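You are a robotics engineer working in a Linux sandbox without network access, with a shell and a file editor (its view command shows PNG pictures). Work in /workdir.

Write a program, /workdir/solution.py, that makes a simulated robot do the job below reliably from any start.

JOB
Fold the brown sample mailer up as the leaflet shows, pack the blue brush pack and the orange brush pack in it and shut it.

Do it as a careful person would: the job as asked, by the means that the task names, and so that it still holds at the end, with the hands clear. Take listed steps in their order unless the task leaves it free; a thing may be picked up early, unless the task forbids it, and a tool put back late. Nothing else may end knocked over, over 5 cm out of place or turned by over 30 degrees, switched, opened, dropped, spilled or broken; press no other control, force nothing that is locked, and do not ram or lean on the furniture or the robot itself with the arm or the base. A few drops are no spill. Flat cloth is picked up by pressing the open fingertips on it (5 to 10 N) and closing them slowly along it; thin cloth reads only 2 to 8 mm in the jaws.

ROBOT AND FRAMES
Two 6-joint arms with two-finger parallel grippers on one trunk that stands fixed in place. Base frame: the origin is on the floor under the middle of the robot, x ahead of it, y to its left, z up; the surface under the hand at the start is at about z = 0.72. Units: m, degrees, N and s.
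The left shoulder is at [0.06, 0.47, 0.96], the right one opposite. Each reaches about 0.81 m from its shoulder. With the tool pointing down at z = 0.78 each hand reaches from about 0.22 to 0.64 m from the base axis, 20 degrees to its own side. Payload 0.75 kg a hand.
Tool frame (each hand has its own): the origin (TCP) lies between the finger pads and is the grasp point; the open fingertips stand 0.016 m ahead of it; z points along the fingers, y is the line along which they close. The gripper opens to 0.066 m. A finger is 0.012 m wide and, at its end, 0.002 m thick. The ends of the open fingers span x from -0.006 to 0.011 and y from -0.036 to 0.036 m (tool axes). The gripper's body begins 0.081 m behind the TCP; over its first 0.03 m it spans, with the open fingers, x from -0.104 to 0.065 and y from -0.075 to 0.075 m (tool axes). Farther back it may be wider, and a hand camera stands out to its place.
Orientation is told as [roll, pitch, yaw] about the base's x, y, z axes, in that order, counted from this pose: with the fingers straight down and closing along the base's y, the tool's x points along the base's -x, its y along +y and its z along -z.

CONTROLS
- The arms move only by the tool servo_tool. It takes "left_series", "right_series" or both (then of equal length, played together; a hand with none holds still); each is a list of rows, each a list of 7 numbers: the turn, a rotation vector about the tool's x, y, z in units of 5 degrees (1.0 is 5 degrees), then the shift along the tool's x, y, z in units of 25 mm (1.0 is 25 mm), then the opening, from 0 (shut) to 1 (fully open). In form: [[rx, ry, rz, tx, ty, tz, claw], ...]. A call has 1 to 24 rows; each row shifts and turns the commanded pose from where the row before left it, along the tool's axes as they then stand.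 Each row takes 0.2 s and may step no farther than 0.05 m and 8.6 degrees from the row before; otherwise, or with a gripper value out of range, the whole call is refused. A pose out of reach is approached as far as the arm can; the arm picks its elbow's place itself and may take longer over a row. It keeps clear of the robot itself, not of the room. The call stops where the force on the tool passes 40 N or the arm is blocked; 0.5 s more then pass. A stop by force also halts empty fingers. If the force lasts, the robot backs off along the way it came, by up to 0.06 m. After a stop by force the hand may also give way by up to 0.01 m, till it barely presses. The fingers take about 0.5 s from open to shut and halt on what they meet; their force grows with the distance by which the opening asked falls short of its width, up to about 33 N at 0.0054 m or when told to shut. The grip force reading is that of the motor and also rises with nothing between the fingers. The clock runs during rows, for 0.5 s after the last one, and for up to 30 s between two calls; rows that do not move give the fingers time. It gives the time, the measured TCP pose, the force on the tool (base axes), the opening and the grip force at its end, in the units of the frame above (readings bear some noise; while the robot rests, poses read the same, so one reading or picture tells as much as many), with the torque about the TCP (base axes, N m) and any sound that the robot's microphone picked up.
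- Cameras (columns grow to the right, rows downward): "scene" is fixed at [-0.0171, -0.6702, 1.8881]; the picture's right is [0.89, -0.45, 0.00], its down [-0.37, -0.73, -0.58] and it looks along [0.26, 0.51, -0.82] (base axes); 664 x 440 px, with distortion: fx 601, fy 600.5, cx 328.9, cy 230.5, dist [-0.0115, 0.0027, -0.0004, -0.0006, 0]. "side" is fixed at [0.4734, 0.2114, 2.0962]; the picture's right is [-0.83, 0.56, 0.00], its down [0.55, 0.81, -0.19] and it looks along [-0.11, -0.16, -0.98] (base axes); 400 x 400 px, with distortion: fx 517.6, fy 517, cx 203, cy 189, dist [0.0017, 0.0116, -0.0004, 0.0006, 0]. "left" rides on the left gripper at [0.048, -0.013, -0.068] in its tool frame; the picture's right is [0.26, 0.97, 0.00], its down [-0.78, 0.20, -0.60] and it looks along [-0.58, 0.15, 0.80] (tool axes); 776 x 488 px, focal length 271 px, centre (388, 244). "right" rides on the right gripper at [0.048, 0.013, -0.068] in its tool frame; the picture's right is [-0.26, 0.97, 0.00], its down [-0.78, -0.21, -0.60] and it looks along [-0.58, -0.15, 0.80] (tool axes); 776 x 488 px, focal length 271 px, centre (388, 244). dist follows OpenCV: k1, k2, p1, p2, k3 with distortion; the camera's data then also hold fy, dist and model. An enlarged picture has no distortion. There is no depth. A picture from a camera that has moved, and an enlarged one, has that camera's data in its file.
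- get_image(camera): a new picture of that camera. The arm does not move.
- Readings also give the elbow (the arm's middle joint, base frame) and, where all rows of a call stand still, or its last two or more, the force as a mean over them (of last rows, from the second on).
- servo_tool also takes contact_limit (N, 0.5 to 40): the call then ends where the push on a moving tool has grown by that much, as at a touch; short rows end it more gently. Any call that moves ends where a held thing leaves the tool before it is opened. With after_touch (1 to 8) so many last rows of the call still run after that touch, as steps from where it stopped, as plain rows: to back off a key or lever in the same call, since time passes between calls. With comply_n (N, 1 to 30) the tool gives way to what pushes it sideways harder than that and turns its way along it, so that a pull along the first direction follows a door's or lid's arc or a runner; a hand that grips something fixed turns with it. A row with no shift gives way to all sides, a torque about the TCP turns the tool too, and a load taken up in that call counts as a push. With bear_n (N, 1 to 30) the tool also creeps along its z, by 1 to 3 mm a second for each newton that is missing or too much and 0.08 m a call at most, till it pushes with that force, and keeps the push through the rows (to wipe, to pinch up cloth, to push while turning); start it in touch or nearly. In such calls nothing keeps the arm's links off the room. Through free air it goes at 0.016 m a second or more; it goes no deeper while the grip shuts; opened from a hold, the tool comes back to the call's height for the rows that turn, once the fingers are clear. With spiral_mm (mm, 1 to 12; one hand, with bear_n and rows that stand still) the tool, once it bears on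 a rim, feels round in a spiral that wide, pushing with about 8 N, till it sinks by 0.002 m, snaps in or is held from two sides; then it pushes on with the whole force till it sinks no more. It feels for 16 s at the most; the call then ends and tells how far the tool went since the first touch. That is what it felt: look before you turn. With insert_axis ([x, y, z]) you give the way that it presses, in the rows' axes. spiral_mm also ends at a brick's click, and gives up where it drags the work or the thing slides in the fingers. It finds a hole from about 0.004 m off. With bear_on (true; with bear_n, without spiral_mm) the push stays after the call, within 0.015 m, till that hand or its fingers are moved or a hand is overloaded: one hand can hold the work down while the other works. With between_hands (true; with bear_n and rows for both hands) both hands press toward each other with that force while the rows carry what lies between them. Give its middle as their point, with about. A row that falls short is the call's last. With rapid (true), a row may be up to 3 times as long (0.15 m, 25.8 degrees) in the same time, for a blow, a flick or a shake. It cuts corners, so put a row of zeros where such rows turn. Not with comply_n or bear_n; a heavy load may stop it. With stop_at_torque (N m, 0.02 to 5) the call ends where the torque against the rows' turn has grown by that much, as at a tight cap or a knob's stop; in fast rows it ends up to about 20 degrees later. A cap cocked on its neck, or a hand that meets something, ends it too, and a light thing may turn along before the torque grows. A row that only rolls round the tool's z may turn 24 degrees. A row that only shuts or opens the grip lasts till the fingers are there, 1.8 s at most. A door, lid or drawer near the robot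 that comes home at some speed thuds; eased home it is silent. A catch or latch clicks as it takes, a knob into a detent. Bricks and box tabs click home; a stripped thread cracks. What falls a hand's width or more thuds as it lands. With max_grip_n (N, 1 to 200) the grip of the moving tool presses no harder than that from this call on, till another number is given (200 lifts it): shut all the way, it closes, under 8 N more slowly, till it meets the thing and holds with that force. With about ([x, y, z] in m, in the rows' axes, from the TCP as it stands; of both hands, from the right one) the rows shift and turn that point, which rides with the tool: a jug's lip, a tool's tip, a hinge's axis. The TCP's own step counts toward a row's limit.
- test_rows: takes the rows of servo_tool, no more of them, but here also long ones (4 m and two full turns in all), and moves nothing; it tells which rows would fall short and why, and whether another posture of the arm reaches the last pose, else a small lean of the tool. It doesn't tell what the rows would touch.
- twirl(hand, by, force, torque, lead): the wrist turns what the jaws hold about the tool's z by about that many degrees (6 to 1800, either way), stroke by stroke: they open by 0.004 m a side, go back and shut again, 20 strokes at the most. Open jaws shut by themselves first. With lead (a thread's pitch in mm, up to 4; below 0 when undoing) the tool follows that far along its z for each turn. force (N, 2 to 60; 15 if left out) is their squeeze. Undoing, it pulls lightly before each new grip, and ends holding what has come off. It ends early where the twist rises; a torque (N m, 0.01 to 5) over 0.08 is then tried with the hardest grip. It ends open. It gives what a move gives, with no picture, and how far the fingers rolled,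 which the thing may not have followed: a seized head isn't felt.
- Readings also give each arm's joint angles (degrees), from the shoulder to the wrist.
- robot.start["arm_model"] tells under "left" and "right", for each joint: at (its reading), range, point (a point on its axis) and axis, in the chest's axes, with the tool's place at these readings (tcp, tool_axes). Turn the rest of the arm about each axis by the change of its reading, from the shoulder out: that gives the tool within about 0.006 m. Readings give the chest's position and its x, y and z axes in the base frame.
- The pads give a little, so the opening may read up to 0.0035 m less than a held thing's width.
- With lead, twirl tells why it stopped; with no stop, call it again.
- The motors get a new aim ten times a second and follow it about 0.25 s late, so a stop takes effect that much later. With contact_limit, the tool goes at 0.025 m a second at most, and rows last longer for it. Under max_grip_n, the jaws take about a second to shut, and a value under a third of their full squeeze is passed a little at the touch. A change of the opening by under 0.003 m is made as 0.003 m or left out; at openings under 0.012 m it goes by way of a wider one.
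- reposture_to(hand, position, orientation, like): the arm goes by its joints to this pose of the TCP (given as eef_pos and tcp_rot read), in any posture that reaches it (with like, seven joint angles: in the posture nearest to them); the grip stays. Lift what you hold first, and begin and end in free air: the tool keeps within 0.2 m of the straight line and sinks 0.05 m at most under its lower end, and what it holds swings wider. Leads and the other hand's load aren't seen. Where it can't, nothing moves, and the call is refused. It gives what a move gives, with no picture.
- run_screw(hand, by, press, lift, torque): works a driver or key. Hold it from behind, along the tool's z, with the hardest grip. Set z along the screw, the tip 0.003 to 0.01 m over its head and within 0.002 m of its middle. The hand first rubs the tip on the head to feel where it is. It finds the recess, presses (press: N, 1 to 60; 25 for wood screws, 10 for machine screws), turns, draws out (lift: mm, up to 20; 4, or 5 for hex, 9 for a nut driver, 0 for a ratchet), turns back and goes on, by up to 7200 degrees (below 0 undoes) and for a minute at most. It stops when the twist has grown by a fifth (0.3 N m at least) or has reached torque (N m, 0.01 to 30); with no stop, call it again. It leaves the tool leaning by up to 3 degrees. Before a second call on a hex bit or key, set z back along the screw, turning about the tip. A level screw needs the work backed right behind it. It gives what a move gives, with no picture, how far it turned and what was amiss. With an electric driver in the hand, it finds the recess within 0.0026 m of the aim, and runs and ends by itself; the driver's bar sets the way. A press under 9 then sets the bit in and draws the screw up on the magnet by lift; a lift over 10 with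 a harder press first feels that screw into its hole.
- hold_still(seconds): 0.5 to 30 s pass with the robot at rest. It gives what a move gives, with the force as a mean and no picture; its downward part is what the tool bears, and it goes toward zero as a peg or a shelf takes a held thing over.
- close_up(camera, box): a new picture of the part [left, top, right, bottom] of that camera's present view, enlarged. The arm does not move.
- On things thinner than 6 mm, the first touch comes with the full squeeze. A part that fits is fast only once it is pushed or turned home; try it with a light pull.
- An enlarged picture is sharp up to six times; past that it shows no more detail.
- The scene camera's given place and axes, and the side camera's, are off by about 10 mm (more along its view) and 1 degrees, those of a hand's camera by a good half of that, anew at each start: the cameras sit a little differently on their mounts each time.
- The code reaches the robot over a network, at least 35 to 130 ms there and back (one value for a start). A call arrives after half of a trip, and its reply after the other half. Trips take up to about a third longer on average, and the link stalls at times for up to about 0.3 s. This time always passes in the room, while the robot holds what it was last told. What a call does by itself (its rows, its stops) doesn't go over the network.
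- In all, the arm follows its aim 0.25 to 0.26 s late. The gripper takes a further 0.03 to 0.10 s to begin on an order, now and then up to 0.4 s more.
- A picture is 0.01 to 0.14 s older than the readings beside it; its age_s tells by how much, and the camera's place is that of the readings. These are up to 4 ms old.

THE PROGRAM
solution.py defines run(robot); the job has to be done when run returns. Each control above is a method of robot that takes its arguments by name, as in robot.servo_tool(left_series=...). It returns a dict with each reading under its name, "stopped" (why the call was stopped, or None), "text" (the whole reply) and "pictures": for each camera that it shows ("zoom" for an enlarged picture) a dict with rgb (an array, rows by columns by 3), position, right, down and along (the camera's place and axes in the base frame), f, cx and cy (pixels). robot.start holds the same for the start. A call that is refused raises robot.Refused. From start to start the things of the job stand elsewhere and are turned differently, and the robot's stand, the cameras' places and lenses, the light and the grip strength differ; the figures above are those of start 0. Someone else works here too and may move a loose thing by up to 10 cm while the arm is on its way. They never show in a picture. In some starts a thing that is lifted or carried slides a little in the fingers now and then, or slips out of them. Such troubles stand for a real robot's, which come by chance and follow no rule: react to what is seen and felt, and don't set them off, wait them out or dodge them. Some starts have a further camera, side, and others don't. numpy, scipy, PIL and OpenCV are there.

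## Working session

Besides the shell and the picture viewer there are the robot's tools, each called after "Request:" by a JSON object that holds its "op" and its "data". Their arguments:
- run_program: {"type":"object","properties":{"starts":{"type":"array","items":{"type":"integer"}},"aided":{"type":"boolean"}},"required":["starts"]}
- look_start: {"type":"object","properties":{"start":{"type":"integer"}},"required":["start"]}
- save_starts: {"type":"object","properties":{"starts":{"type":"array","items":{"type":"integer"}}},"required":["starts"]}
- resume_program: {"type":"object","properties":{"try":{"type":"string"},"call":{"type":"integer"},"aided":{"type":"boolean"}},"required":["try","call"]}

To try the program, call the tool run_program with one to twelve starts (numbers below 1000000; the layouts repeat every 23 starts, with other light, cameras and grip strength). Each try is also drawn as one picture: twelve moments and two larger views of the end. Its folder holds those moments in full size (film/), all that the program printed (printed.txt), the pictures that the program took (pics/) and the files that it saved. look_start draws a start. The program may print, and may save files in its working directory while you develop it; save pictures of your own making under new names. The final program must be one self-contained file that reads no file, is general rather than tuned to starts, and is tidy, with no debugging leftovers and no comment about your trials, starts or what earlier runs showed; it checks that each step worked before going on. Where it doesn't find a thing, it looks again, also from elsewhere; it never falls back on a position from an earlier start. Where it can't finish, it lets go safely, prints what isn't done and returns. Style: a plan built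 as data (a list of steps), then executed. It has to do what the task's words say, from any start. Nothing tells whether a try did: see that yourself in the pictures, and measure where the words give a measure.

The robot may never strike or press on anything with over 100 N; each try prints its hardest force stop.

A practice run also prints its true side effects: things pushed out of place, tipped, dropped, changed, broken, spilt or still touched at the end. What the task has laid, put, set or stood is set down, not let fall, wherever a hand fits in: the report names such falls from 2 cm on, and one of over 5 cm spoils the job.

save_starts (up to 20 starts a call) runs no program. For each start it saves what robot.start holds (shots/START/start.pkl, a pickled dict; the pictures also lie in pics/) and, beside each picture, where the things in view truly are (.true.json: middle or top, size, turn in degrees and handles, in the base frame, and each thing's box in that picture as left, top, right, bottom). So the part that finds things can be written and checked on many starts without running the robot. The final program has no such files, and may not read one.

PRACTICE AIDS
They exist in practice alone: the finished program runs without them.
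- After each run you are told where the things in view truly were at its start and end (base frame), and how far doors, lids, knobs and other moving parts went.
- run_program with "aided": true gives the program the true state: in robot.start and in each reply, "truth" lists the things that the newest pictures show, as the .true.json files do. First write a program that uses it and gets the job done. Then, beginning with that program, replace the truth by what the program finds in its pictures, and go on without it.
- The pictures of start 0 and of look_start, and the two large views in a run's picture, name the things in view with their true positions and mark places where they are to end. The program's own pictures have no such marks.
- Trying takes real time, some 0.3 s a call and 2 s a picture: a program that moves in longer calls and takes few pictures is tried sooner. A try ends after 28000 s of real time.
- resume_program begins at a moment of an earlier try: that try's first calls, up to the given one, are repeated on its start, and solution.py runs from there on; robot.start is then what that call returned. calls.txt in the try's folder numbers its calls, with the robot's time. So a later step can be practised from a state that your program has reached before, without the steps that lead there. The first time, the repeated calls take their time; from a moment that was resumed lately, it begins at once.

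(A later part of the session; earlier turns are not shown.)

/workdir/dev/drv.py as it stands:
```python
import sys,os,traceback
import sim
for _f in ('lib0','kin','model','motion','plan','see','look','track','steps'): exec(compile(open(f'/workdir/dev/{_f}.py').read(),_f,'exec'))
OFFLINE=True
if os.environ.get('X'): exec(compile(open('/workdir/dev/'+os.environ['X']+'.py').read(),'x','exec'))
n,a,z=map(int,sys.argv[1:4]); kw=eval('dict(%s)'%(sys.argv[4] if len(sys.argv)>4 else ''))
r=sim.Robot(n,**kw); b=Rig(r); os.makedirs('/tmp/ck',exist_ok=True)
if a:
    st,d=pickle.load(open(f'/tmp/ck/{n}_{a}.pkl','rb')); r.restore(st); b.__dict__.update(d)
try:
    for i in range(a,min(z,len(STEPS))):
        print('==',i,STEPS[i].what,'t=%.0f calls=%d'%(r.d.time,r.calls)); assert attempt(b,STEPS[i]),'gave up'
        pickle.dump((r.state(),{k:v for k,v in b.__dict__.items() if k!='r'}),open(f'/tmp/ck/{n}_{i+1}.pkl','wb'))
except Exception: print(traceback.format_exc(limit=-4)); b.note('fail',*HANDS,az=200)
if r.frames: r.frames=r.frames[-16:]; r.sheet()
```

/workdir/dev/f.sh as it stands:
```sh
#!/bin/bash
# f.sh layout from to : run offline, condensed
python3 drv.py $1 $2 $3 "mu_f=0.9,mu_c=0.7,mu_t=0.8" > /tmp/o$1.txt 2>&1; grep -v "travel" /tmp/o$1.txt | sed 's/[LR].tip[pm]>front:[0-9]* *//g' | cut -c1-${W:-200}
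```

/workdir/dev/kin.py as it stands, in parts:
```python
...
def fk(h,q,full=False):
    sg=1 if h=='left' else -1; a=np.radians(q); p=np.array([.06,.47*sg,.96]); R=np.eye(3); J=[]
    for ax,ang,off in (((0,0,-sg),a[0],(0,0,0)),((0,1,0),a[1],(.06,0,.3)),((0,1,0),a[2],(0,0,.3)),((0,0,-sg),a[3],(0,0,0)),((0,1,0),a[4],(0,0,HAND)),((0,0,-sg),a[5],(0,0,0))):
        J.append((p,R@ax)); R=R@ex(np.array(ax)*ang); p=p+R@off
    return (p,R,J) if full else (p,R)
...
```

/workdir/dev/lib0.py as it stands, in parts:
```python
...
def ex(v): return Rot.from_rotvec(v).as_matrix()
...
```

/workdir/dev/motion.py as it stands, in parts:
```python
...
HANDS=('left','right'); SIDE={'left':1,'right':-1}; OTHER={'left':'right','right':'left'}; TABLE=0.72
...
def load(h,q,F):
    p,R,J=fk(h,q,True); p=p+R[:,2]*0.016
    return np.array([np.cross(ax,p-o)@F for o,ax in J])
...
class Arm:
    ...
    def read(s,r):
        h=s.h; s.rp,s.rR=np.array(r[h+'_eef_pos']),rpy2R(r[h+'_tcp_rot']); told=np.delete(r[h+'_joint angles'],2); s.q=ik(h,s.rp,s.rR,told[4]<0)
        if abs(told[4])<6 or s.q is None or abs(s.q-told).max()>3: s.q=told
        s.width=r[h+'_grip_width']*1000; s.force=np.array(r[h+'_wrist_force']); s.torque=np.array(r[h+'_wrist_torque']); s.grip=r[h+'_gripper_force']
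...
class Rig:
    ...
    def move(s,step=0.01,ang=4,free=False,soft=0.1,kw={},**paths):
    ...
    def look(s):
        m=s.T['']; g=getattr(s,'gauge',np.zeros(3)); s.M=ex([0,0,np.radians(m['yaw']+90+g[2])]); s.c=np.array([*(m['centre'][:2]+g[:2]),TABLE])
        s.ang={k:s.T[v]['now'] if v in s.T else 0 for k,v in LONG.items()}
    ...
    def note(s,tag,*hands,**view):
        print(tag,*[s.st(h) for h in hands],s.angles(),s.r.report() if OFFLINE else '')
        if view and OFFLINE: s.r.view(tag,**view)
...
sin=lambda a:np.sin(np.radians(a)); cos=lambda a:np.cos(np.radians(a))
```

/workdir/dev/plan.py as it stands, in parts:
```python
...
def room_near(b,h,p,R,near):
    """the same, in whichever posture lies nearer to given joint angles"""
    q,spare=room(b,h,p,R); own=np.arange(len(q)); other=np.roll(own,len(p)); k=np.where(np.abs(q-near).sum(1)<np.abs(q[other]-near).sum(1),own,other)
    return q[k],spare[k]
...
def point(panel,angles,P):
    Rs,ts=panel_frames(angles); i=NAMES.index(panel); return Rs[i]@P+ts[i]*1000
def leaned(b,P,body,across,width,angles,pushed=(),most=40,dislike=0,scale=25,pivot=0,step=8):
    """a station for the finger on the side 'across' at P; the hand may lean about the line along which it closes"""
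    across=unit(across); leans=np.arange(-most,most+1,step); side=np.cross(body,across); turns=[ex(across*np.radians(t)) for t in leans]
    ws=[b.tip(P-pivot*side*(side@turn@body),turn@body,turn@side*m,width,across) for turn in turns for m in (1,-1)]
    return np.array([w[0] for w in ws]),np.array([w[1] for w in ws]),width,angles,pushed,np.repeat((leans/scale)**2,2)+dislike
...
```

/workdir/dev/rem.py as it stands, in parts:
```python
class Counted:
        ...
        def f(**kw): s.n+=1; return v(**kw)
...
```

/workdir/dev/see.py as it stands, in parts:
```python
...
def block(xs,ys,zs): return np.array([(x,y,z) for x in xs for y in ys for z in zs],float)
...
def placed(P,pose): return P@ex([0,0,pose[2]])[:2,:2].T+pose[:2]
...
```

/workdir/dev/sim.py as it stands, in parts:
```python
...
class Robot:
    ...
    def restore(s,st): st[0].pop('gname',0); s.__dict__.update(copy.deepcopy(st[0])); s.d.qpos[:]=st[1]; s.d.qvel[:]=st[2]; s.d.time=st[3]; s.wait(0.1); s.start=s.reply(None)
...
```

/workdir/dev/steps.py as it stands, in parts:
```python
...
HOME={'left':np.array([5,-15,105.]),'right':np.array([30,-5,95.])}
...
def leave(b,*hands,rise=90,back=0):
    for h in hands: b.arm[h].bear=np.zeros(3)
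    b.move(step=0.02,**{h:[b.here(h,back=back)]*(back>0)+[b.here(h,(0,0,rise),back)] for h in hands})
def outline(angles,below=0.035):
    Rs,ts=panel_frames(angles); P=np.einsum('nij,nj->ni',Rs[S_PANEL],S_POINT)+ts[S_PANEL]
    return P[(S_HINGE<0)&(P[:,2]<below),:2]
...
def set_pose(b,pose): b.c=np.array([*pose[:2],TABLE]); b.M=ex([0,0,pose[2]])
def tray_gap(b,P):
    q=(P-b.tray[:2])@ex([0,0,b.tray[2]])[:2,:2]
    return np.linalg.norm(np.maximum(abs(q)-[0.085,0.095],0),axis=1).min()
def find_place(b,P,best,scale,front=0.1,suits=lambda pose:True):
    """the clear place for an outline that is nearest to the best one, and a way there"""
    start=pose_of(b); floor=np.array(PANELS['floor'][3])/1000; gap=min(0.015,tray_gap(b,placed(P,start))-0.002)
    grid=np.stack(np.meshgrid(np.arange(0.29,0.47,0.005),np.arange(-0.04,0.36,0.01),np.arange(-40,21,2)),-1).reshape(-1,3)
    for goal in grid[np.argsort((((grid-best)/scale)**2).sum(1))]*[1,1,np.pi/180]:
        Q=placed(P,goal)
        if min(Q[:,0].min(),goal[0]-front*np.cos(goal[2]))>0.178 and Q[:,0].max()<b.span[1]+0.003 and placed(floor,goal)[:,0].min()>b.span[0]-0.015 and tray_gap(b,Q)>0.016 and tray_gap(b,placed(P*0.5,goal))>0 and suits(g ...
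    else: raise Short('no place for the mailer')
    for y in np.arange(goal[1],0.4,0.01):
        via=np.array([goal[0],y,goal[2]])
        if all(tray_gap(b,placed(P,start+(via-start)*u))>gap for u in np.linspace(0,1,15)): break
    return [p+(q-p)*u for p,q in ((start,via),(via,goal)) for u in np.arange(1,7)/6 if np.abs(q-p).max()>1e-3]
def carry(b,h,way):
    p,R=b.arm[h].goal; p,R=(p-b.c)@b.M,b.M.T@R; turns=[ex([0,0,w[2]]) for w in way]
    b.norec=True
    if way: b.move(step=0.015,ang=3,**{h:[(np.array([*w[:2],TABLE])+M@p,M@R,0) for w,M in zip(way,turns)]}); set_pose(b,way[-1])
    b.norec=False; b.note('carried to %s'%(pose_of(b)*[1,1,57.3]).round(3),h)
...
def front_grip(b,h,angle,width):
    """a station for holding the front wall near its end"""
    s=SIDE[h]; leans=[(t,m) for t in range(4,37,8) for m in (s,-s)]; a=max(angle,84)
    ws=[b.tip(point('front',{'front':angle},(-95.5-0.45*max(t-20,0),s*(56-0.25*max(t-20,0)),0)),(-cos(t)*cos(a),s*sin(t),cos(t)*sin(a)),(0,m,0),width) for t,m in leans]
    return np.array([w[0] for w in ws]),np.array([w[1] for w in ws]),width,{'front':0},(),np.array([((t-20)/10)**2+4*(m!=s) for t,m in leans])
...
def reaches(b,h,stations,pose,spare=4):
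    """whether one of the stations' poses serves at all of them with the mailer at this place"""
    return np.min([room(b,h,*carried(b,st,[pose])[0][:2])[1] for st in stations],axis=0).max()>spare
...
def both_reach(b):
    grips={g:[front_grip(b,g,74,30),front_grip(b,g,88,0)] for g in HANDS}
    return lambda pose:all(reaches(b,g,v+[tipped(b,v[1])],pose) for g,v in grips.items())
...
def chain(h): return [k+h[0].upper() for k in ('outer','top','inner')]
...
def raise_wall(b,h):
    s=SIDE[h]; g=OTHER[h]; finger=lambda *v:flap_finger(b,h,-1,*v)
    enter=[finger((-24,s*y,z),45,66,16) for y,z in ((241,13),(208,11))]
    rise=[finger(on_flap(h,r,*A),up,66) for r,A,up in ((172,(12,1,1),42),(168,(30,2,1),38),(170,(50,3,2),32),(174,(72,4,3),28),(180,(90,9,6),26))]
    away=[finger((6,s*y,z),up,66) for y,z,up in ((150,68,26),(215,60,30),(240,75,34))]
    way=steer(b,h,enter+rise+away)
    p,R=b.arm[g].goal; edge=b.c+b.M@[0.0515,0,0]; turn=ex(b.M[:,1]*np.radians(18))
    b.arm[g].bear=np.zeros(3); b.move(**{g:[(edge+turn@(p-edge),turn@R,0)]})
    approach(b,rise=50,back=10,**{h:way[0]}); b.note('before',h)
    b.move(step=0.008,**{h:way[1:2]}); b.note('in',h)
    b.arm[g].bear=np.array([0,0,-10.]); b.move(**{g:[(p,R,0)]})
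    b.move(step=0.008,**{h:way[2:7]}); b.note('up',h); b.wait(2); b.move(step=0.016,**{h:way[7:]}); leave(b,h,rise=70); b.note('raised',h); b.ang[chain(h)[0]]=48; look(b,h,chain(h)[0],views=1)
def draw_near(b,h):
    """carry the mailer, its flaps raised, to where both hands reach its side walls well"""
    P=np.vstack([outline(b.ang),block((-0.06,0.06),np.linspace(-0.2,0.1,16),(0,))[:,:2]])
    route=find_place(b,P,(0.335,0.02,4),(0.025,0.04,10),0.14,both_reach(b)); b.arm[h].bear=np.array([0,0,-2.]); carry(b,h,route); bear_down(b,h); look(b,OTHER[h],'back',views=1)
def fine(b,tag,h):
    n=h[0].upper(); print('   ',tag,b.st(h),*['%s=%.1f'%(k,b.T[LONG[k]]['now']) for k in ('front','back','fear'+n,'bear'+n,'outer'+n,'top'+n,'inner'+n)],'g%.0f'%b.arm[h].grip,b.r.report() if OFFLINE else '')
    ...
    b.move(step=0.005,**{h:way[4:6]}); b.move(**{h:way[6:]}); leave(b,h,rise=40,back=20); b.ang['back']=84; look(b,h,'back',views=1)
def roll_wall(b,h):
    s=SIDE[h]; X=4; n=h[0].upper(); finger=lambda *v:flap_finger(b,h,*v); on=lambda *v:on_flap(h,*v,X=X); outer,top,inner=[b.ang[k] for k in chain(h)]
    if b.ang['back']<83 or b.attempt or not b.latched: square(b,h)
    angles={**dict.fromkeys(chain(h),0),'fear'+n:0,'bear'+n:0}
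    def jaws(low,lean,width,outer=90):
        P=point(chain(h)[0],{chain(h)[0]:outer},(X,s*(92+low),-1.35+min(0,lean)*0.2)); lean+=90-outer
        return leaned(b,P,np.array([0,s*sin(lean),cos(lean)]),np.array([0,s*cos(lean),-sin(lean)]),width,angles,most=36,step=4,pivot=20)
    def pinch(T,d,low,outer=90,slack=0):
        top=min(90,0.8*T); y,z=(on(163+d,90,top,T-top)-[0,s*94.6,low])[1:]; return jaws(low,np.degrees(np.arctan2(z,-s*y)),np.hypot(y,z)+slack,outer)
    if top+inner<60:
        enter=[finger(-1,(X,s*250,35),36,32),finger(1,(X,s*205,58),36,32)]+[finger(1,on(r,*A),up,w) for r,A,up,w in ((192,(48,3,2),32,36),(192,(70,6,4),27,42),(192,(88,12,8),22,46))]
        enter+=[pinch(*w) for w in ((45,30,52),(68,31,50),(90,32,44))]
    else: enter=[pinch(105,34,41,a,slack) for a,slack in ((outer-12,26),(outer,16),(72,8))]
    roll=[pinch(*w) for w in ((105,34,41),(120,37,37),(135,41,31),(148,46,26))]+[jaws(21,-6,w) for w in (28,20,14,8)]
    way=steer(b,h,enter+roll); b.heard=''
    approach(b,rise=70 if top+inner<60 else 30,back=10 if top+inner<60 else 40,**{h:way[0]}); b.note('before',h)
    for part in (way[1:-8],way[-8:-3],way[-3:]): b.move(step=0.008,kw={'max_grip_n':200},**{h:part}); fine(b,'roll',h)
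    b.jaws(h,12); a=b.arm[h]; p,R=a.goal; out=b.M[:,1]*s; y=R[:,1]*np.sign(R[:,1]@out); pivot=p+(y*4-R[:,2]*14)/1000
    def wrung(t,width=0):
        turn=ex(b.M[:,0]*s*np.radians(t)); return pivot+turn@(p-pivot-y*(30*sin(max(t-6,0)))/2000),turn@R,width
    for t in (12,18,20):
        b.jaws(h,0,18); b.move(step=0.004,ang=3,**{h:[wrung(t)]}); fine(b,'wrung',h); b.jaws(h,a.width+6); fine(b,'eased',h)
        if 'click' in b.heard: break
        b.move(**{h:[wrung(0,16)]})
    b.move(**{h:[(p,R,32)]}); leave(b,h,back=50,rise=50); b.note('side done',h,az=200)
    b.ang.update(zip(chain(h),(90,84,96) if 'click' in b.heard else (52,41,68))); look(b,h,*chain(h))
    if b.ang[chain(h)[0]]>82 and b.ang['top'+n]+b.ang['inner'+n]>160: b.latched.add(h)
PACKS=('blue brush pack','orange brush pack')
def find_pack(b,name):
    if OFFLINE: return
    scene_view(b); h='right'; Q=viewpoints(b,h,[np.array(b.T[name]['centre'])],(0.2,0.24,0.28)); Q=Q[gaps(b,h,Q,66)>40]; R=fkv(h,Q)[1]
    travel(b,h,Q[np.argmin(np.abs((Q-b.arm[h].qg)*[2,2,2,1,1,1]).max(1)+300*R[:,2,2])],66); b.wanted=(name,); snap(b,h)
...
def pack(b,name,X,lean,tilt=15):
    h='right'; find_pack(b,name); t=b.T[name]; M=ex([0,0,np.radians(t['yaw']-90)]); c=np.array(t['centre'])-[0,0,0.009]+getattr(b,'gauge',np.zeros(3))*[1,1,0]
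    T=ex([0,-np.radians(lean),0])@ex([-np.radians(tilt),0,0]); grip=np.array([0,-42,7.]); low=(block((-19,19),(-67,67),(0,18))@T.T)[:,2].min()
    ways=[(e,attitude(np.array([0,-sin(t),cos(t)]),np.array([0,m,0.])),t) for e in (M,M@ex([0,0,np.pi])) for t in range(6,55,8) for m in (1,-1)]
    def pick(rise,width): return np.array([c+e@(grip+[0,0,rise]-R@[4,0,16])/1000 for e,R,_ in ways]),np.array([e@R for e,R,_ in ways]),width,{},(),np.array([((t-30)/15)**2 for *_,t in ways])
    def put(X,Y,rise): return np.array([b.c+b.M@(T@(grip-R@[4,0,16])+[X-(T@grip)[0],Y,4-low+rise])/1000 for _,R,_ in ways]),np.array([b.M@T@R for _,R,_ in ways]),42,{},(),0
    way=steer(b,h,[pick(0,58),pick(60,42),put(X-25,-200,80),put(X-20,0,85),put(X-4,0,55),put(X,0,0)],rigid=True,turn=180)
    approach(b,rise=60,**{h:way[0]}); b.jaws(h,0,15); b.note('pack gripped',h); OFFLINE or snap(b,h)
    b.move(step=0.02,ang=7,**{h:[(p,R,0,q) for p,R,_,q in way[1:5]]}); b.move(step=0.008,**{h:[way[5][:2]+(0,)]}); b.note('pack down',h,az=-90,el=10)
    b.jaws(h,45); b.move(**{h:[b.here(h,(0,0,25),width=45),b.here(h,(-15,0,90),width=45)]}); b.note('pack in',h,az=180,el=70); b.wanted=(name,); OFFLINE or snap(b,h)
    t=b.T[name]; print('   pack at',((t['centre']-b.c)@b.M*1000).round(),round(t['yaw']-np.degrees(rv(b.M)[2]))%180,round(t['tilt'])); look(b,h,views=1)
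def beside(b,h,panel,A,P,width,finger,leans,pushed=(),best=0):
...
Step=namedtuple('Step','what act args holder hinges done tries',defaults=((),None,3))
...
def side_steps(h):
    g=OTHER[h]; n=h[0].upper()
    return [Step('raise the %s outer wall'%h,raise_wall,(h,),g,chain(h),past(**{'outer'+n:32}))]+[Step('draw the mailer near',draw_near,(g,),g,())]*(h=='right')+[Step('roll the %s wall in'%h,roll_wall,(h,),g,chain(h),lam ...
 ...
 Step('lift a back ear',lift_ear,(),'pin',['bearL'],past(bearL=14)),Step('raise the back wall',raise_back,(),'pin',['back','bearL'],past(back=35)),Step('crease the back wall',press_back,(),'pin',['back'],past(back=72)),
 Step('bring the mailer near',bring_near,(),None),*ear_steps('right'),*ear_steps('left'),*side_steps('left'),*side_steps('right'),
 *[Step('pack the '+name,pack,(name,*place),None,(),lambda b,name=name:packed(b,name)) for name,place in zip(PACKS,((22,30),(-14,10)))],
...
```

```bash
cd /workdir/dev; cat > t13.py <<'E'
import sys,os
import sim
for _f in ('lib0','kin','model','motion','plan','see','look','track','steps'): exec(compile(open(f'/workdir/dev/{_f}.py').read(),_f,'exec'))
OFFLINE=True
r=sim.Robot(2); b=Rig(r); st,d=pickle.load(open('/tmp/ck/2_14.pkl','rb')); r.restore(st); b.__dict__.update(d); b.quiet=1
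class Got(Exception): pass
real=steer
def grab(b,h,stations,**k):
    try: real(b,h,stations,**k)
    except Short: b.cost=999
    raise Got()
b.ang['back']=85; b.attempt=0; b.latched={'left'}
for yaw in (-30,-15,0,15,30):
  print('yaw',yaw)
  for x in (0.30,0.32,0.34,0.36,0.39):
    row=[]
    for y in (0.04,0.08,0.10,0.12,0.14,0.16):
        set_pose(b,np.array([x,y,np.radians(yaw)])); steer=real
        try:
            w=real(b,'left',[front_grip(b,'left',88,0)]); b.arm['left'].goal=w[0][:2]; c0=b.cost
        except Short: row.append('   nogrip'); continue
        steer=grab
        try: roll_wall(b,'right')
        except Got: pass
        row.append('%4.0f/%4.0f'%(c0,b.cost))
    print('  ',x,*row)
E
python3 t13.py
```

```text
yaw -30
   0.3    1/ 999    1/ 999    1/ 999    1/ 999    1/ 999    1/ 999
   0.32    1/ 999    1/ 999    1/ 999    1/ 999    1/ 999    1/ 999
   0.34    1/ 999    1/ 999    1/ 999    1/ 999    1/ 999    1/ 999
   0.36    1/ 151    1/ 165    1/ 378    1/ 999    1/ 999    1/ 999
   0.39    1/ 135    1/ 168    1/ 999    1/ 999    1/ 999    1/ 999
yaw -15
   0.3    4/ 152    4/ 149    4/ 149    4/ 167    4/ 999    4/ 999
   0.32    1/ 126    1/ 125    1/ 133    1/ 162    1/ 999    1/ 999
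   0.34    1/  46    1/  46    1/  49    1/  73    1/ 999    1/ 999
   0.36    1/  27    1/  36    1/  61    1/ 999    1/ 999    1/ 999
   0.39    1/  19    1/  24    1/  42    1/ 999    1/ 999    1/ 999
yaw 0
   0.3    nogrip    nogrip    nogrip    nogrip    nogrip    nogrip
   0.32    3/  29    3/  21    3/  21    3/  30    3/  63    3/ 999
   0.34    1/  19    1/  20    1/  21    1/  29    1/ 149    1/ 999
   0.36    1/  23    1/  21    1/  23    1/  36    1/ 445    1/ 999
   0.39    1/  21    1/  25    1/  33    1/ 148    1/ 999    1/ 999
yaw 15
   0.3    nogrip    nogrip    nogrip    nogrip    nogrip    nogrip
   0.32    nogrip    nogrip    nogrip    nogrip    nogrip    nogrip
   0.34    5/  23    5/  45    5/  32    5/  31    5/  46    5/ 646
   0.36    1/  25    1/  48    1/  29    1/  37    1/ 141    1/1237
   0.39    1/  27    1/  61    1/  42    1/  58    1/ 892    1/ 999
yaw 30
   0.3    nogrip    nogrip    nogrip    nogrip    nogrip    nogrip
   0.32    nogrip    nogrip    nogrip    nogrip    nogrip    nogrip
   0.34   28/ 250   22/ 275   14/ 277   14/ 297   14/ 336   14/ 362
   0.36   10/ 258    7/ 129    6/ 193    6/ 250    6/ 313    6/1327
   0.39    7/  72    5/ 248    5/ 270    4/ 129    3/ 879    2/ 999
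```

```bash
cd /workdir/dev; grep -E "roll|wrung|eased|click|side done" ../runs/055_start12/log.txt | cut -c1-170; sed -i '/^for yaw in/,$d' t13.py; cat >> t13.py <<'E'
os.environ['Q']='1'; b.quiet=0
for x,y,yaw in ((0.31,0.08,-14),(0.335,0.128,4)):
        set_pose(b,np.array([x,y,np.radians(yaw)])); steer=real
        w=real(b,'left',[front_grip(b,'left',88,0)]); b.arm['left'].goal=w[0][:2]; c0=b.cost
        steer=grab
        try: roll_wall(b,'right')
        except Got: pass
E
python3 t13.py
```

```text
== 13 roll_wall left 625.5 279 real 402
    roll4 l[  7 132  81] F[-2  1  1] w42 front=86.9 back=83.3 fearL=93.1 bearL=89.8 outerL=74.5 topL=1.6 innerL=1.3 g0 
    roll5 l[ 5 95 79] F[-1  1  2] w45 front=86.9 back=83.3 fearL=93.1 bearL=90.8 outerL=90.5 topL=8.2 innerL=6.5 g0 
    roll6 l[ 9 82 74] F[ 2  4 -1] w48 front=86.9 back=83.2 fearL=93.8 bearL=91.4 outerL=90.5 topL=29.4 innerL=12.1 g0 
    roll8 l[13 74 61] F[-2  4  0] w46 front=86.9 back=83.2 fearL=94.2 bearL=91.5 outerL=90.5 topL=70.1 innerL=11.5 g1 
    roll10 l[14 74 44] F[-3  7  5] w40 front=86.9 back=83.5 fearL=94.1 bearL=91.3 outerL=90.5 topL=90.3 innerL=31.3 g2 
    roll13 l[14 81 22] F[-1  3  4] w27 front=86.9 back=83.8 fearL=93.4 bearL=91.2 outerL=90.5 topL=90.8 innerL=69.6 g2 
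    roll14 l[12 84 21] F[1 1 1] w20 front=87.0 back=83.5 fearL=91.6 bearL=90.0 outerL=89.6 topL=79.8 innerL=88.0 g3 
    roll15 l[12 88 22] F[ 2  0 -1] w14 front=86.8 back=83.2 fearL=89.7 bearL=89.7 outerL=89.7 topL=70.0 innerL=105.5 g2 
    roll16 l[13 90 22] F[ 2 -1  0] w9 front=86.8 back=83.2 fearL=89.9 bearL=89.9 outerL=90.3 topL=67.3 innerL=112.7 g19 
    eased l[13 89 23] F[ 1 -2  1] w12 front=86.5 back=83.1 fearL=89.5 bearL=89.5 outerL=89.8 topL=69.6 innerL=107.8 g1 
  ! heard: click
    eased l[13 97 22] F[0 3 3] w25 front=87.2 back=87.9 fearL=90.0 bearL=90.0 outerL=90.4 topL=81.6 innerL=98.7 g8 
side done l[ -3  84 121] F[ 1  0 -2] w26 front=88 back=88 fearL=89 outerL=90 topL=80 innerL=99 |m [-1  3] 1 t1 
   steer 1 [15] (12,99,90)
q gap through low apart spare
[[ 52  22 121  17  29 113  15   0  92  99   9]]
   steer 129 [29, 26, 38, 29, 17, 11, 7, 12, 19, 10, 8, 8, 0, 0, 0, 0] (56,-70,13) (63,-81,7) (42,-96,-3) (35,-159,-8) (29,169,3) (29,169,3)
q gap through low apart spare
[[ 33  31 139 111  52 -68  30   0  30  99  11]
 [ 36  33 135 112  50 -65  27   0  27  99  15]
 [ 45  32 133 132  48 -72  39   0  39  99  14]
 [ 48  33 128 134  49 -71  29   0  45  99  19]
 [ 50  38 122 138  52 -72  17   0  37  99  24]
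 [ 54  34 118 139  35 -66  12   0  53  99  22]
 [ 60  31 112 124   8 -45   8   0  72  99  20]
 [ 67  33 104 129 -15 -48  13   0  70  99  16]
 [ 71  38  96 133 -31 -53  20   0  68  56  12]
 [ 74  43  88 133 -45 -54  11   0  63  36   7]
 [ 74  46  82 138 -51 -62   9   0  60  28   8]
 [ 75  51  74 142 -60 -71   8   0  58  20  10]
 [ 73  54  68 149 -66 -79   1   1  51  25  13]
 [ 73  53  69 149 -66 -79   1   1  52  27  14]
 [ 73  52  71 149 -65 -79   1   1  53  28  14]
 [ 73  52  72 148 -65 -78   1   1  53  29  13]]
   steer 1 [15] (12,99,90)
q gap through low apart spare
[[ 49  19 128  14  23 131  15   0  92  99  10]]
   steer 33 [37, 34, 41, 39, 29, 15, 24, 20, 20, 20, 20, 14, 11, 12, 12, 12] (54,-90,180) (63,-90,180) (45,-119,166) (31,-156,173) (21,164,-178) (21,164,-178)
q gap through low apart spare
[[ 31  36 118  96  46 122  37   0  37  99  31]
 [ 35  38 115  98  45 124  34   0  34  99  29]
 [ 40  39 110 103  45 126  42   0  42  99  28]
 [ 43  41 106 108  47 125  39   0  48  99  26]
 [ 46  46 101 114  49 123  29   0  39  99  21]
 [ 52  42 101 117  31 125  16   0  51  99  25]
 [ 60  39  97 114   4 131  24   0  64  99  23]
 [ 65  42  91 123 -13 121  20   0  61  99  19]
 [ 67  45  84 141 -25 100  21   0  64  50  19]
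 [ 68  48  77 146 -36  92  20   0  65  36  19]
 [ 67  51  69 154 -44  82  21   0  65  28  16]
 [ 69  57  60 154 -56  78  14   0  64  24  10]
 [ 68  62  49 158 -67  72  12   0  57  31   5]
 [ 68  61  51 157 -66  72  12   0  58  32   6]
 [ 68  60  52 157 -65  72  13   0  58  33   7]
 [ 68  60  54 157 -65  72  13   0  59  34   7]]
```

```bash
cd /workdir/dev; python3 - <<'E'
s=open('steps.py').read()
s=s.replace("def find_place(b,P,best,scale,front=0.1,suits=lambda pose:True):","def find_place(b,P,best,scale,front=0.1,suits=lambda pose:True,apart=0.016):")
s=s.replace("gap=min(0.015,tray_gap(b,placed(P,start))-0.002)","gap=min(apart-0.001,tray_gap(b,placed(P,start))-0.002)").replace("tray_gap(b,Q)>0.016","tray_gap(b,Q)>apart")
s=s.replace('''    P=np.vstack([outline(b.ang),block((-0.06,0.06),np.linspace(-0.2,0.1,16),(0,))[:,:2]])
    route=find_place(b,P,(0.335,0.02,4),(0.025,0.04,10),0.14,both_reach(b)); b.arm''','''    grips=both_reach(b); last=[wall_jaws(b,OTHER[h],21,-6,8,most=20)]; P=np.vstack([outline(b.ang,0.008),block(np.linspace(-0.05,0.05,11),(-0.096,),(0,))[:,:2]])
    route=find_place(b,P,(0.34,0.05,4),(0.02,0.04,8),0.14,lambda pose:reaches(b,OTHER[h],last,pose) and grips(pose),0.008); b.arm''')
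s=s.replace('''def roll_wall(b,h):
    s=SIDE[h]; X=4;''','''def wall_jaws(b,h,low,lean,width,outer=90,most=36):
    """a station with the outer fingertip on the outer wall and the jaws across the rolled wall"""
    s=SIDE[h]; n=h[0].upper(); P=point('outer'+n,{'outer'+n:outer},(4,s*(92+low),-1.35+min(0,lean)*0.2)); lean+=90-outer
    return leaned(b,P,np.array([0,s*sin(lean),cos(lean)]),np.array([0,s*cos(lean),-sin(lean)]),width,dict.fromkeys(chain(h)+['fear'+n,'bear'+n],0),most=most,step=4,pivot=20)
def wring(b,h):
    """pinch the double wall and lean the hand inward, which shears the inner wall down into its slots"""
    s=SIDE[h]; g=OTHER[h]; b.jaws(h,12); a=b.arm[h]; p,R=a.goal; hold=b.arm[g].goal; y=R[:,1]*np.sign(R[:,1]@b.M[:,1]*s); pivot=p+(y*4-R[:,2]*14)/1000; foot=b.c+b.M[:,1]*s*0.095
    def about(at,t,p,R): turn=ex(b.M[:,0]*s*np.radians(t)); return at+turn@(p-at),turn@R
    for t in (12,18,20):
        leant=about(pivot,t,p-y*(30*sin(max(t-6,0)))/2000,R); options=[about(foot,-tip,*leant) for tip in range(t+1)]
        tip=int(np.argmax(room_near(b,h,*map(np.array,zip(*options)),a.qg)[1][:t+1]>3)); b.jaws(h,0,18)
        if tip: b.arm[g].bear=np.zeros(3)
        b.move(step=0.004,ang=3,**{h:[(*options[tip],0)]},**{g:[(*about(foot,-tip,*hold),0)]}if tip else{}); fine(b,'wrung %d'%tip,h); b.jaws(h,a.width+6); fine(b,'eased',h)
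        if tip: b.arm[g].bear=np.array([0,0,-10.]); b.move(**{h:[(p,R,a.claw)],g:[(*hold,0)]})
        if 'click' in b.heard: break
        b.move(**{h:[(p,R,16)]})
    b.move(**{h:[(p,R,32)]})
def roll_wall(b,h):
    s=SIDE[h]; X=4;''')
a=s.index("    angles={**dict.fromkeys(chain(h),0),'fear'+n:0"); z=s.index("    def pinch(T,d,low")
s=s[:a]+"    jaws=lambda *v:wall_jaws(b,h,*v)\n"+s[z:]
a=s.index("    b.jaws(h,12); a=b.arm[h]; p,R=a.goal; out="); z=s.index("leave(b,h,back=50,rise=50); b.note('side done'")
s=s[:a]+"    wring(b,h); "+s[z:]
open('steps.py','w').write(s)
E
(./f.sh 2 13 30 > /tmp/a2.txt &  ./f.sh 22 0 30 > /tmp/a22.txt; wait); grep -v steer /tmp/a2.txt | cut -c1-170; grep -E "^==|Short|not yet|wrung|click|carried|Error|pack at|later" /tmp/a22.txt
```

```text
== 13 draw the mailer near t=450 calls=224
carried to [0.34 0.1  4.  ] l[-51  57  44] F[0 0 0] w3 front=88 outerR=48 |m [2 1] -0 t0 
== 14 roll the right wall in t=454 calls=226
before r[   4 -241   48] F[0 0 0] w32  |m [0 0] -0 t0 
    roll r[ 13 -75  59] F[-2 -4  5] w46 front=88.2 back=83.6 fearR=90.1 bearR=91.9 outerR=90.8 topR=58.7 innerR=29.7 g1 R.finm>innerR:0 R.tipm>innerR:2 R.tipp>outerR:8
    roll r[ 15 -82  25] F[ 1 -1  3] w28 front=88.3 back=83.5 fearR=90.1 bearR=90.4 outerR=90.6 topR=89.9 innerR=68.7 g1 R.tipp>outerR:7 R.tipm>innerR:3
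    roll r[ 15 -91  25] F[0 1 2] w10 front=88.3 back=83.6 fearR=89.7 bearR=90.0 outerR=90.7 topR=70.2 innerR=110.6 g12 R.tipp>outerR:23 R.tipm>innerR:13
  ! heard: click
    wrung 0 r[ 14 -94  25] F[1 0 2] w18 front=88.6 back=84.1 fearR=90.0 bearR=90.1 outerR=90.8 topR=93.5 innerR=87.6 g9 R.tipm>innerR:11 R.tipp>outerR:10 R.finp>outerR:11
    eased r[ 12 -95  22] F[0 0 0] w24 front=88.4 back=84.1 fearR=89.9 bearR=89.8 outerR=90.6 topR=92.3 innerR=88.4 g0 R.finp>outerR:24 R.tipm>innerR:22
side done r[ -6 -87 118] F[0 0 0] w32 outerR=91 topR=92 innerR=88 |m [1 0] 0 t0 
== 15 pack the blue brush pack t=485 calls=239
pack gripped r[  37 -161   11] F[0 0 0] w38 front=84 |m [0 0] -0 t0 R.tipp>blue:7 R.tipm>blue:8
pack down r[ 45 -44  65] F[ 2 -9 14] w41 lid=85 wingL=-4 topL=94 innerL=87 wingR=-4 |m [-31  62] -16 t24 R.tipp>blue:21 R.tipm>blue:12 R.finm>wingR:11 R.finm>lid:17 R.rai
pack in r[  7 -39 134] F[0 0 0] w45 back=85 lid=55 wingL=-1 topL=93 innerL=88 |m [-36  63] -16 t0 R.tipm>lid:16 R.finm>lid:5 R.rail>wingR:7 R.finm>wingR:3 R.tipp>blue:30 
   pack at [58.  4.  9.] 74 0
   not yet: pack the blue brush pack
pack gripped r[108 -73   8] F[0 0 1] w38 back=89 wingR=0 |m [0 0] 0 t0 R.rail>wingR:1 R.tipp>blue:8 R.tipm>blue:7
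pack down r[ 22 -26  79] F[ -4 -17  24] w39 back=90 lid=90 tuck=-3 fearL=89 wingL=-18 outerL=89 topL=94 innerL=85 bearR=89 wingR=-20 outerR=89 topR=94 innerR=87 |m [ 9 -7
  ! stopped: force
   Short force [('pack', 257), ('jaws', 126), ('send', 82)]
stopped l[128 282 391] F[0 0 0] w30 r[ 24 -26  80] F[ -3 -13  21] w44 tuck=-5 wingL=-21 wingR=-22 |m [10 -6] -15 t0 R.tipp>lid:40 R.tipp>blue:25 R.tipm>blue:27
== 16 pack the orange brush pack t=543 calls=267
stopped l[-10 288 353] F[0 0 0] w54 r[ 416 -289  452] F[0 0 0] w66 lid=65 tuck=-0 wingL=-15 innerL=87 wingR=-17 |m [0 0] 0 t0 R.tipp>lid:32
stopped l[-72 262 333] F[0 0 0] w66 r[ 407 -324  413] F[0 0 0] w66  |m [0 0] 0 t0 
   backing off: right joint limit [  34.   -8.   82.  146.  -64. -178.]
stopped l[-139  234  336] F[0 0 0] w66 r[ 404 -343  400] F[0 0 0] w66  |m [0 0] 0 t0 
   backing off: right joint limit [  34.   -7.   81.  145.  -70. -178.]
Traceback (most recent call last):
  File "/workdir/dev/drv.py", line 12, in <module>
    print('==',i,STEPS[i].what,'t=%.0f calls=%d'%(r.d.time,r.calls)); assert attempt(b,STEPS[i]),'gave up'
                                                                             ~~~~~~~^^^^^^^^^^^^
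AssertionError: gave up

fail l[-200  208  362] F[0 0 0] w66 r[ 401 -363  396] F[0 0 0] w66 topL=93 |m [0 0] 0 t0 
== 0 find the mailer t=0 calls=1
== 1 fold the front wall up t=5 calls=5
carried to [  0.325   0.2   -12.001] l[-50  44   3] F[-1  3  3] w3  |m [2 2] 0 t0 L.tipm>floor:27 
== 2 lift a back ear t=93 calls=54
== 3 raise the back wall t=125 calls=70
== 4 crease the back wall t=155 calls=80
== 5 bring the mailer near t=188 calls=94
carried to [  0.38    0.2   -30.002] l[-55  55  45] F[-2 -1  3] w3 front=88 back=77 |m [-3 -2] -0 t0 
== 6 turn the right back ear in t=206 calls=104
== 7 turn the right front ear in t=226 calls=112
== 8 turn the left back ear in t=249 calls=119
== 9 turn the left front ear in t=287 calls=137
== 10 raise the left outer wall t=305 calls=144
== 11 roll the left wall in t=327 calls=154
  ! heard: click
    wrung 0 l[13 95 23] F[ 1 -1  3] w19 front=88.0 back=84.0 fearL=90.0 bearL=90.1 outerL=90.8 topL=93.1 innerL=88.1 g9 L.tipm>outerL:13 L.tipp>innerL:11 L.finm>outerL:10
== 12 raise the right outer wall t=378 calls=176
   Short no way for the right hand [('raise_wall', 188), ('steer', 53)]
   Short no way for the right hand [('raise_wall', 188), ('steer', 53)]
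   Short no way for the right hand [('raise_wall', 188), ('steer', 53)]
AssertionError: gave up
```

```bash
cd /workdir/dev; sed -i 's/enter=\[finger((-24,s\*y,z),45,66,16)/enter=[finger((-24,s*y,z),45,66)/' steps.py; (Q=1 ./f.sh 22 12 15 | cut -c1-170) ; Q=1 ./f.sh 2 15 16 | head -24 | cut -c1-200
```

```text
== 12 raise the right outer wall t=378 calls=177
   steer 7 [16, 14, 90] (13,115,89)
q gap through low apart spare
[[ 25  21 123  23  33  64  16   0  88  99  46]
 [ 25  23 120  20  39  68  15   0  92  99  44]
 [ 26  31  98  11  68  81  90   0 114  99  36]]
front gripped l[-56  56  45] F[-1  0  2] w3 front=84 |m [1 0] -0 t0 
   steer 16 [12, 13, 14, 12, 24, 28, 9, 30, 55, 73] (53,-49,24) (54,-70,13) (65,-72,14) (59,-62,20)
q gap through low apart spare
[[ 56  42 109 109  36 -26  13   0  17  99   8]
 [ 60  43 103 114  26 -26  13   0  20  99  11]
 [ 59  44  98 121  18 -32  14   0  28  99  23]
 [ 59  42  98 128  20 -39  12   0  46  99  25]
 [ 59  41  98 137  23 -50  25   0  62  99  26]
 [ 59  42  94 138  24 -51  28   0  75  99  25]
 [ 59  45  87 135  22 -47  10   0  81  99  22]
 [ 56  42 100 131  37 -49  30   0  58  99  25]
 [ 55  36 115 134  39 -53  55   0  55  99  18]
 [ 55  30 119 129  36 -47  74   0  76  99  12]]
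before r[ -24 -218   36] F[0 0 0] w66 front=87 lid=1 |m [4 0] 0 t18 
in r[ -24 -188   30] F[ 1 -3  0] w66 innerR=-1 |m [4 4] 0 t19 R.tipm>tabR:3 R.finm>tabR:4
up r[  7 -76 115] F[ 0 -1  0] w66 front=89 lid=2 fearR=90 outerR=91 topR=6 innerR=4 |m [-3  2] 1 t0 R.finm>tabR:4 R.tipm>innerR:2 R.finm>innerR:1
raised r[   6 -222  172] F[0 0 0] w66 fearR=89 outerR=51 topR=2 innerR=2 |m [-3  2] 0 t0 R.tipm>innerR:1
== 13 draw the mailer near t=420 calls=199
carried to [0.34 0.13 4.  ] l[-50  56  45] F[0 0 0] w3 front=87 outerR=49 |m [2 0] -0 t0 
== 14 roll the right wall in t=424 calls=201
   steer 42 [37, 34, 41, 40, 30, 16, 25, 20, 20, 19, 20, 14, 12, 12, 13, 13] (54,-90,180) (63,-90,180) (45,-119,166) (31,-156,173) (21,164,-178) (21,164,-178)
q gap through low apart spare
[[ 31  37 117  97  46 122  37   0  37  99  30]
 [ 35  38 114  98  44 124  34   0  34  99  29]
 [ 40  40 109 103  45 126  42   0  42  99  27]
 [ 43  41 105 108  47 126  41   0  48  99  26]
 [ 46  46  99 113  49 124  30   0  39  99  21]
 [ 51  42  99 116  31 126  17   0  51  99  25]
 [ 59  40  96 106   4 139  26   0  64  99  26]
 [ 65  43  90 126 -14 119  20   0  61  99  23]
 [ 66  45  83 142 -25  99  21   0  64  48  22]
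 [ 67  49  75 146 -36  91  20   0  65  34  18]
 [ 67  52  67 154 -45  81  21   0  65  26  15]
 [ 68  58  57 154 -57  78  15   0  64  22   9]
 [ 68  64  46 158 -68  71  12   0  57  29   3]
 [ 68  62  48 158 -67  71  13   0  58  30   5]
 [ 67  62  50 158 -67  72  13   0  58  31   5]
 [ 67  61  51 157 -66  72  13   0  59  32   6]]
before r[   4 -241   48] F[0 0 0] w32 front=88 |m [0 0] -0 t0 
    roll r[ 14 -74  60] F[-2 -4  5] w46 front=88.3 back=84.0 fearR=90.1 bearR=91.6 outerR=90.8 topR=57.6 innerR=30.5 g1 R.finm>innerR:0 R.finm>tabR:0 R.tipm>innerR:2 R.ti
    roll r[ 15 -82  23] F[1 0 2] w28 front=88.2 back=83.9 fearR=89.2 bearR=89.2 outerR=89.3 topR=89.1 innerR=71.2 g2 R.tipp>outerR:6 R.tipm>innerR:3
    roll r[ 14 -90  24] F[0 2 0] w10 front=88.2 back=83.9 fearR=89.8 bearR=89.9 outerR=90.6 topR=70.0 innerR=110.8 g12 R.tipp>outerR:20 R.tipm>innerR:13
  ! heard: click
    wrung 8 r[ 13 -97  25] F[-1 -2  2] w18 front=87.8 back=84.2 fearR=90.0 bearR=90.1 outerR=90.8 topR=93.1 innerR=88.0 g9 R.tipm>innerR:12 R.tipp>outerR:9 R.finp>outerR:
    eased r[ 11 -98  22] F[0 0 0] w24 front=85.3 back=84.1 fearR=89.3 bearR=89.3 outerR=89.9 topR=91.7 innerR=88.9 g0 R.finp>outerR:24 R.tipm>innerR:22
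side done r[ -6 -87 118] F[0 0 0] w32 front=89 outerR=90 topR=92 innerR=89 |m [-2  0] 0 t0 
== 15 pack the blue brush pack t=485 calls=240
   steer 59 [1, 11, 99, 47, 26, 11] (22,166,166) (31,-166,-86)
q gap through low apart spare
[[ 60  47  82 151 -47  89   1   0  51  99  15]
 [ 60  40  82 154 -53  85  12   0 111  99  16]
 [ 57  15 119 137 -28  -4  99   0 144  99  33]
 [ 70  43  68 150 -53 -11  48   0 149  99  20]
 [ 68  46  67 149 -50 -11  26   0 119  99  21]
 [ 68  52  67 146 -45  -7  11   0  64  99  15]]
pack gripped r[  37 -161   11] F[0 0 0] w38 front=84 |m [0 0] -0 t0 R.tipp>blue:7 R.tipm>blue:8
pack down r[ 45 -44  65] F[ 3 -8 13] w40 lid=84 wingL=-4 topL=93 innerL=87 wingR=-3 |m [-31  62] -16 t23 R.tipp>blue:34 R.tipm>blue:22 R.finm>wingR:8 R.finm>lid:22 R.rail>wingR:23 R.tipm>lid:5
pack in r[  7 -39 134] F[0 0 0] w45 back=85 lid=55 wingL=-1 topL=93 |m [-36  63] -16 t0 R.tipm>lid:16 R.rail>wingR:4 R.finm>wingR:2 R.tipp>blue:28 R.tipm>blue:23 R.finm>lid:5
   pack at [59.  4.  9.] 75 0
   not yet: pack the blue brush pack
   steer 1531 [0, 22, 99, 7, 0, 0] (46,-89,91) (42,-130,107)
q gap through low apart spare
[[  52   54   81   81   19 -100    0    6   24   99   13]
 [  52   46   83   66   21  -84   23    0   84   99   21]
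 [  76   14  127   99  -25 -118   99    0  130   99    2]
 [  76   43   72  137  -38 -162    7   12  135   99    5]
 [  75   46   72  135  -34 -160    0   25  105   99   11]
 [  74   52   72  128  -30 -152    0   70   50   99   10]]
pack gripped r[108 -73   7] F[0 0 0] w38 back=89 wingR=-1 |m [0 0] -0 t0 R.rail>wingR:1 R.tipp>blue:8 R.tipm>blue:8
pack down r[ 23 -27  79] F[ -4 -18  25] w39 back=91 lid=89 tuck=-4 fearL=89 wingL=-18 outerL=89 topL=94 innerL=86 wingR=-20 outerR=89 topR=94 innerR=87 |m [11 -7] -16 t0 R.rail>wingR:0 R.tipp>blue:14 
```

```bash
cd /workdir/dev; python3 - <<'E'
s=open('steps.py').read()
s=s.replace('''    way=steer(b,h,[pick(0,58),pick(60,42),put(X-25,-200,80),put(X-20,0,85),put(X-4,0,55),put(X,0,0)],rigid=True,turn=180)''','''    aside=put(-20,-250,75); way=steer(b,h,[pick(0,58),pick(50,42),(aside[0],*pick(0,42)[1:5],0),aside,put(X-20,0,85),put(X-4,0,55),put(X,0,0)],rigid=True,turn=180)''')
s=s.replace("way[1:5]]}); b.move(step=0.008,**{h:[way[5][:2]+(0,)]})","way[1:6]]}); b.move(step=0.008,**{h:[way[6][:2]+(0,)]})")
open('steps.py','w').write(s)
E
cat > t14.py <<'E'
import sys,os
import sim
for _f in ('lib0','kin','model','motion','plan','see','look','track','steps'): exec(compile(open(f'/workdir/dev/{_f}.py').read(),_f,'exec'))
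OFFLINE=True
r=sim.Robot(22); b=Rig(r); st,d=pickle.load(open('/tmp/ck/22_15.pkl','rb')); r.restore(st); b.__dict__.update(d); b.quiet=1; b.attempt=0
class Got(Exception): pass
real=steer
def grab(b,h,stations,**k):
    try: real(b,h,stations,**k)
    except Short: b.cost=999
    raise Got()
steer=grab
for h in HANDS: b.arm[h].qg=np.r_[HOME[h],0,90,45]; b.arm[h].goal=fk(h,b.arm[h].qg)
def cost(f,*a,**ang):
    old=dict(b.ang); b.ang.update(ang)
    try: f(b,*a)
    except Got: pass
    b.ang=old; return '%4.0f'%b.cost
print('pack1 pack2 tuck wingR gripR wingL shut')
for yaw in (-8,4,14):
  for x in (0.335,0.36):
    for y in (0.10,0.13,0.16,0.19):
        set_pose(b,np.array([x,y,np.radians(yaw)]))
        print(yaw,x,y,cost(pack,PACKS[0],22,30),cost(pack,PACKS[1],-14,10),cost(tuck,'right'),cost(wing,'right',tuck=65),cost(take_front,'right',tuck=65,wingR=92),cost(wing,'left',tuck=65,wingR=92),cost(shut,'left',tuck=65,wingR=92,wingL=92))
E
python3 t14.py
```

```text
pack1 pack2 tuck wingR gripR wingL shut
-8 0.335 0.1  432   86   30    2   96    1   19
-8 0.335 0.13  339   76   31    2   96    1   18
-8 0.335 0.16  222   86   31    2   96    1   18
-8 0.335 0.19  128  104   33    3   96    1   19
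-8 0.36 0.1  291   74   31    2   84    1   17
-8 0.36 0.13  118   73   31    2   84    1   20
-8 0.36 0.16   89   74   32    2   84    1   18
-8 0.36 0.19  173   82   34    3   85    1   19
4 0.335 0.1  292   65   31    2   84    2   21
4 0.335 0.13  103   69   32    2   84    2   21
4 0.335 0.16   76   72   33    2   84    2   20
4 0.335 0.19   89   75   34    6   84    1   20
4 0.36 0.1  254   66   32    2   84    2   21
4 0.36 0.13   76   69   32    2   84    1   21
4 0.36 0.16   73   70   34    5   84    1   20
4 0.36 0.19   98   77   36   15   84    1   18
14 0.335 0.1  184   49   32    5   84    2   29
14 0.335 0.13   73   59   32   10   84    2   29
14 0.335 0.16   66   68   34   30   84    2   26
14 0.335 0.19   98   75   41  999   84    2   32
14 0.36 0.1  207   49   32   13   84    2   19
14 0.36 0.13   92   63   33  999   84    2   21
14 0.36 0.16   97   68   39  999   84    2   22
14 0.36 0.19  101   77  999  999   84    2   21
```

```bash
cd /workdir/dev; python3 - <<'E'
s=open('steps.py').read()
s=s.replace('''def fine(b,tag,h):''','''def make_room(b,h):
    """carry the mailer to where the tray is clear of its lid"""
    route=find_place(b,outline(b.ang,0.008),(0.345,0.155,3),(0.02,0.03,6),0.14,both_reach(b),0.008); b.arm[h].bear=np.array([0,0,-2.]); carry(b,h,route)
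def fine(b,tag,h):''')
s=s.replace("*side_steps('left'),*side_steps('right'),","*side_steps('left'),*side_steps('right'),Step('make room for packing',make_room,('left',),'left',()),")
s=s.replace("    h='right'; find_pack(b,name); t=b.T[name]","    h='right'; look(b,h,'back','lid',views=1); find_pack(b,name); t=b.T[name]")
s=s.replace("round(t['tilt'])); look(b,h,views=1)","round(t['tilt']))")
open('steps.py','w').write(s)
E
(./f.sh 2 15 30 > /tmp/a2.txt &  ./f.sh 22 15 30 > /tmp/a22.txt; wait); grep -v steer /tmp/a2.txt | cut -c1-150; grep -E "^==|Short|not yet|wrung|click|carried|Error|pack at|later" /tmp/a22.txt
```

```text
== 15 make room for packing t=485 calls=240
carried to [0.345 0.15  2.   ] l[-53  55  44] F[ 0 -1  0] w3 lid=2 |m [0 0] -0 t0 
== 16 pack the blue brush pack t=487 calls=241
pack gripped r[  40 -208   11] F[0 0 0] w38 front=84 |m [0 0] 0 t0 R.tipp>blue:7 R.tipm>blue:8
pack down r[ 21 -38  44] F[-1  0  0] w38  |m [0 0] -0 t0 R.tipp>blue:8 R.tipm>blue:8
pack in r[  7 -39 134] F[0 0 0] w45  |m [0 0] -0 t0 R.tipp>blue:23 R.tipm>blue:24
   pack at [29.  0. 12.] 89 0
== 17 pack the orange brush pack t=516 calls=254
pack gripped r[  24 -287   11] F[0 0 0] w38  |m [0 0] 0 t0 R.tipp>orange:8 R.tipm>orange:7
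pack down r[-13 -38  44] F[ 0 -1  2] w38  |m [0 0] -0 t0 R.tipp>orange:9 R.tipm>orange:8 R.finp>front:2
pack in r[-29 -39 131] F[0 0 0] w45 topR=91 |m [-1  0] -0 t0 R.finp>front:3 R.tipp>orange:23 R.tipm>orange:23
   pack at [-12.  -4.  12.] 88 0
== 18 fold the tuck flap t=539 calls=264
front gripped l[-57  52  52] F[0 0 1] w3  |m [ 0 -1] -0 t0 
flap gripped r[ 69 -60 191] F[0 0 0] w3 front=88 lid=1 |m [0 0] -0 t0 R.tipp>tuck:15 R.tipm>tuck:15
flap folded r[ 33 -60 154] F[-1 -1  2] w3 lid=7 tuck=110 |m [1 0] 0 t0 R.tipp>tuck:17 R.tipm>tuck:18
flap done r[  29 -119  208] F[0 0 0] w30 lid=3 tuck=66 |m [1 0] 0 t0 R.tipp>tuck:16 R.tipm>tuck:20
== 19 fold the right wing t=576 calls=281
wing in r[ 62 -61 120] F[ 0 -3  0] w66 back=87 lid=5 wingR=132 |m [1 1] 1 t0 R.tipm>wingR:4 R.finm>wingR:1
wing over r[ 57 -46 121] F[ 0 -4  1] w20 back=84 lid=1 tuck=65 wingR=155 |m [1 1] 1 t0 R.tipm>wingR:4 R.tipp>lid:3
wing done r[  52 -148  163] F[0 0 0] w66 wingR=92 |m [1 1] 1 t0 R.tipp>lid:1 R.tipm>wingR:3
== 20 fold the left wing t=595 calls=289
front gripped r[-57 -52  52] F[-1 -1  1] w3 front=84 |m [0 0] 0 t0 
wing in l[ 62  59 120] F[-1  2  0] w66 back=82 lid=4 wingL=123 topR=90 innerR=90 |m [1 0] 1 t2 R.rail>wingR:9 L.tipp>wingL:2
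wing over l[ 59  45 121] F[0 2 0] w20 front=88 lid=2 wingL=155 wingR=93 |m [ 2 -2] -0 t0 L.tipp>wingL:4 R.rail>wingR:7 L.tipm>lid:2
wing done l[ 56 148 163] F[0 0 0] w66 lid=-1 wingL=91 |m [ 2 -2] -0 t0 L.tipm>lid:2 L.tipp>wingL:2 R.rail>wingR:0
== 21 shut the lid t=628 calls=307
vee l[ 60  45 155] F[0 0 0] w56 front=84 lid=2 wingR=92 |m [0 0] -0 t0 R.rail>wingR:0
shut6 l[ 12  45 134] F[-1  1  2] w46 lid=36 tuck=95 |m [0 0] 0 t0 L.tipp>tuck:2
shut8 l[ -6  45 109] F[-2  1  2] w37 lid=65 tuck=103 topL=90 |m [1 0] -0 t6 L.tipp>tuck:3 L.tipm>lid:1
shut10 l[-18  44  82] F[-1 -1  1] w37 lid=79 tuck=96 |m [ 9 -1] -2 t0 L.tipm>lid:3 L.tipp>tuck:3
shut12 l[-35  45  77] F[2 0 2] w66 lid=87 tuck=87 |m [ 9 -1] -2 t0 L.tipm>lid:3
shut14 l[-38  45  66] F[1 1 2] w66 lid=100 tuck=79 |m [ 9 -1] -2 t0 L.tipm>lid:2
pressed l[-38  45  66] F[-1  0  7] w66  |m [ 9 -1] -2 t0 L.tipm>lid:7
shut l[-38  45 125] F[0 0 0] w66  |m [ 9 -1] -2 t0 L.tipm>lid:8
later l[-49  45 125] F[0 0 0] w66  |m [0 0] 0 t0 
== 15 make room for packing t=457 calls=217
carried to [0.345 0.15  2.   ] l[-50  54  44] F[0 0 0] w3 front=87 |m [ 3 -1] -0 t0 
== 16 pack the blue brush pack t=459 calls=218
   pack at [29. -0. 12.] 87 0
== 17 pack the orange brush pack t=492 calls=232
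   pack at [-12.  -4.  12.] 88 0
== 18 fold the tuck flap t=517 calls=242
== 19 fold the right wing t=554 calls=259
== 20 fold the left wing t=573 calls=267
== 21 shut the lid t=606 calls=285
later l[-48  45 126] F[0 0 0] w66  |m [0 0] 0 t0 
```

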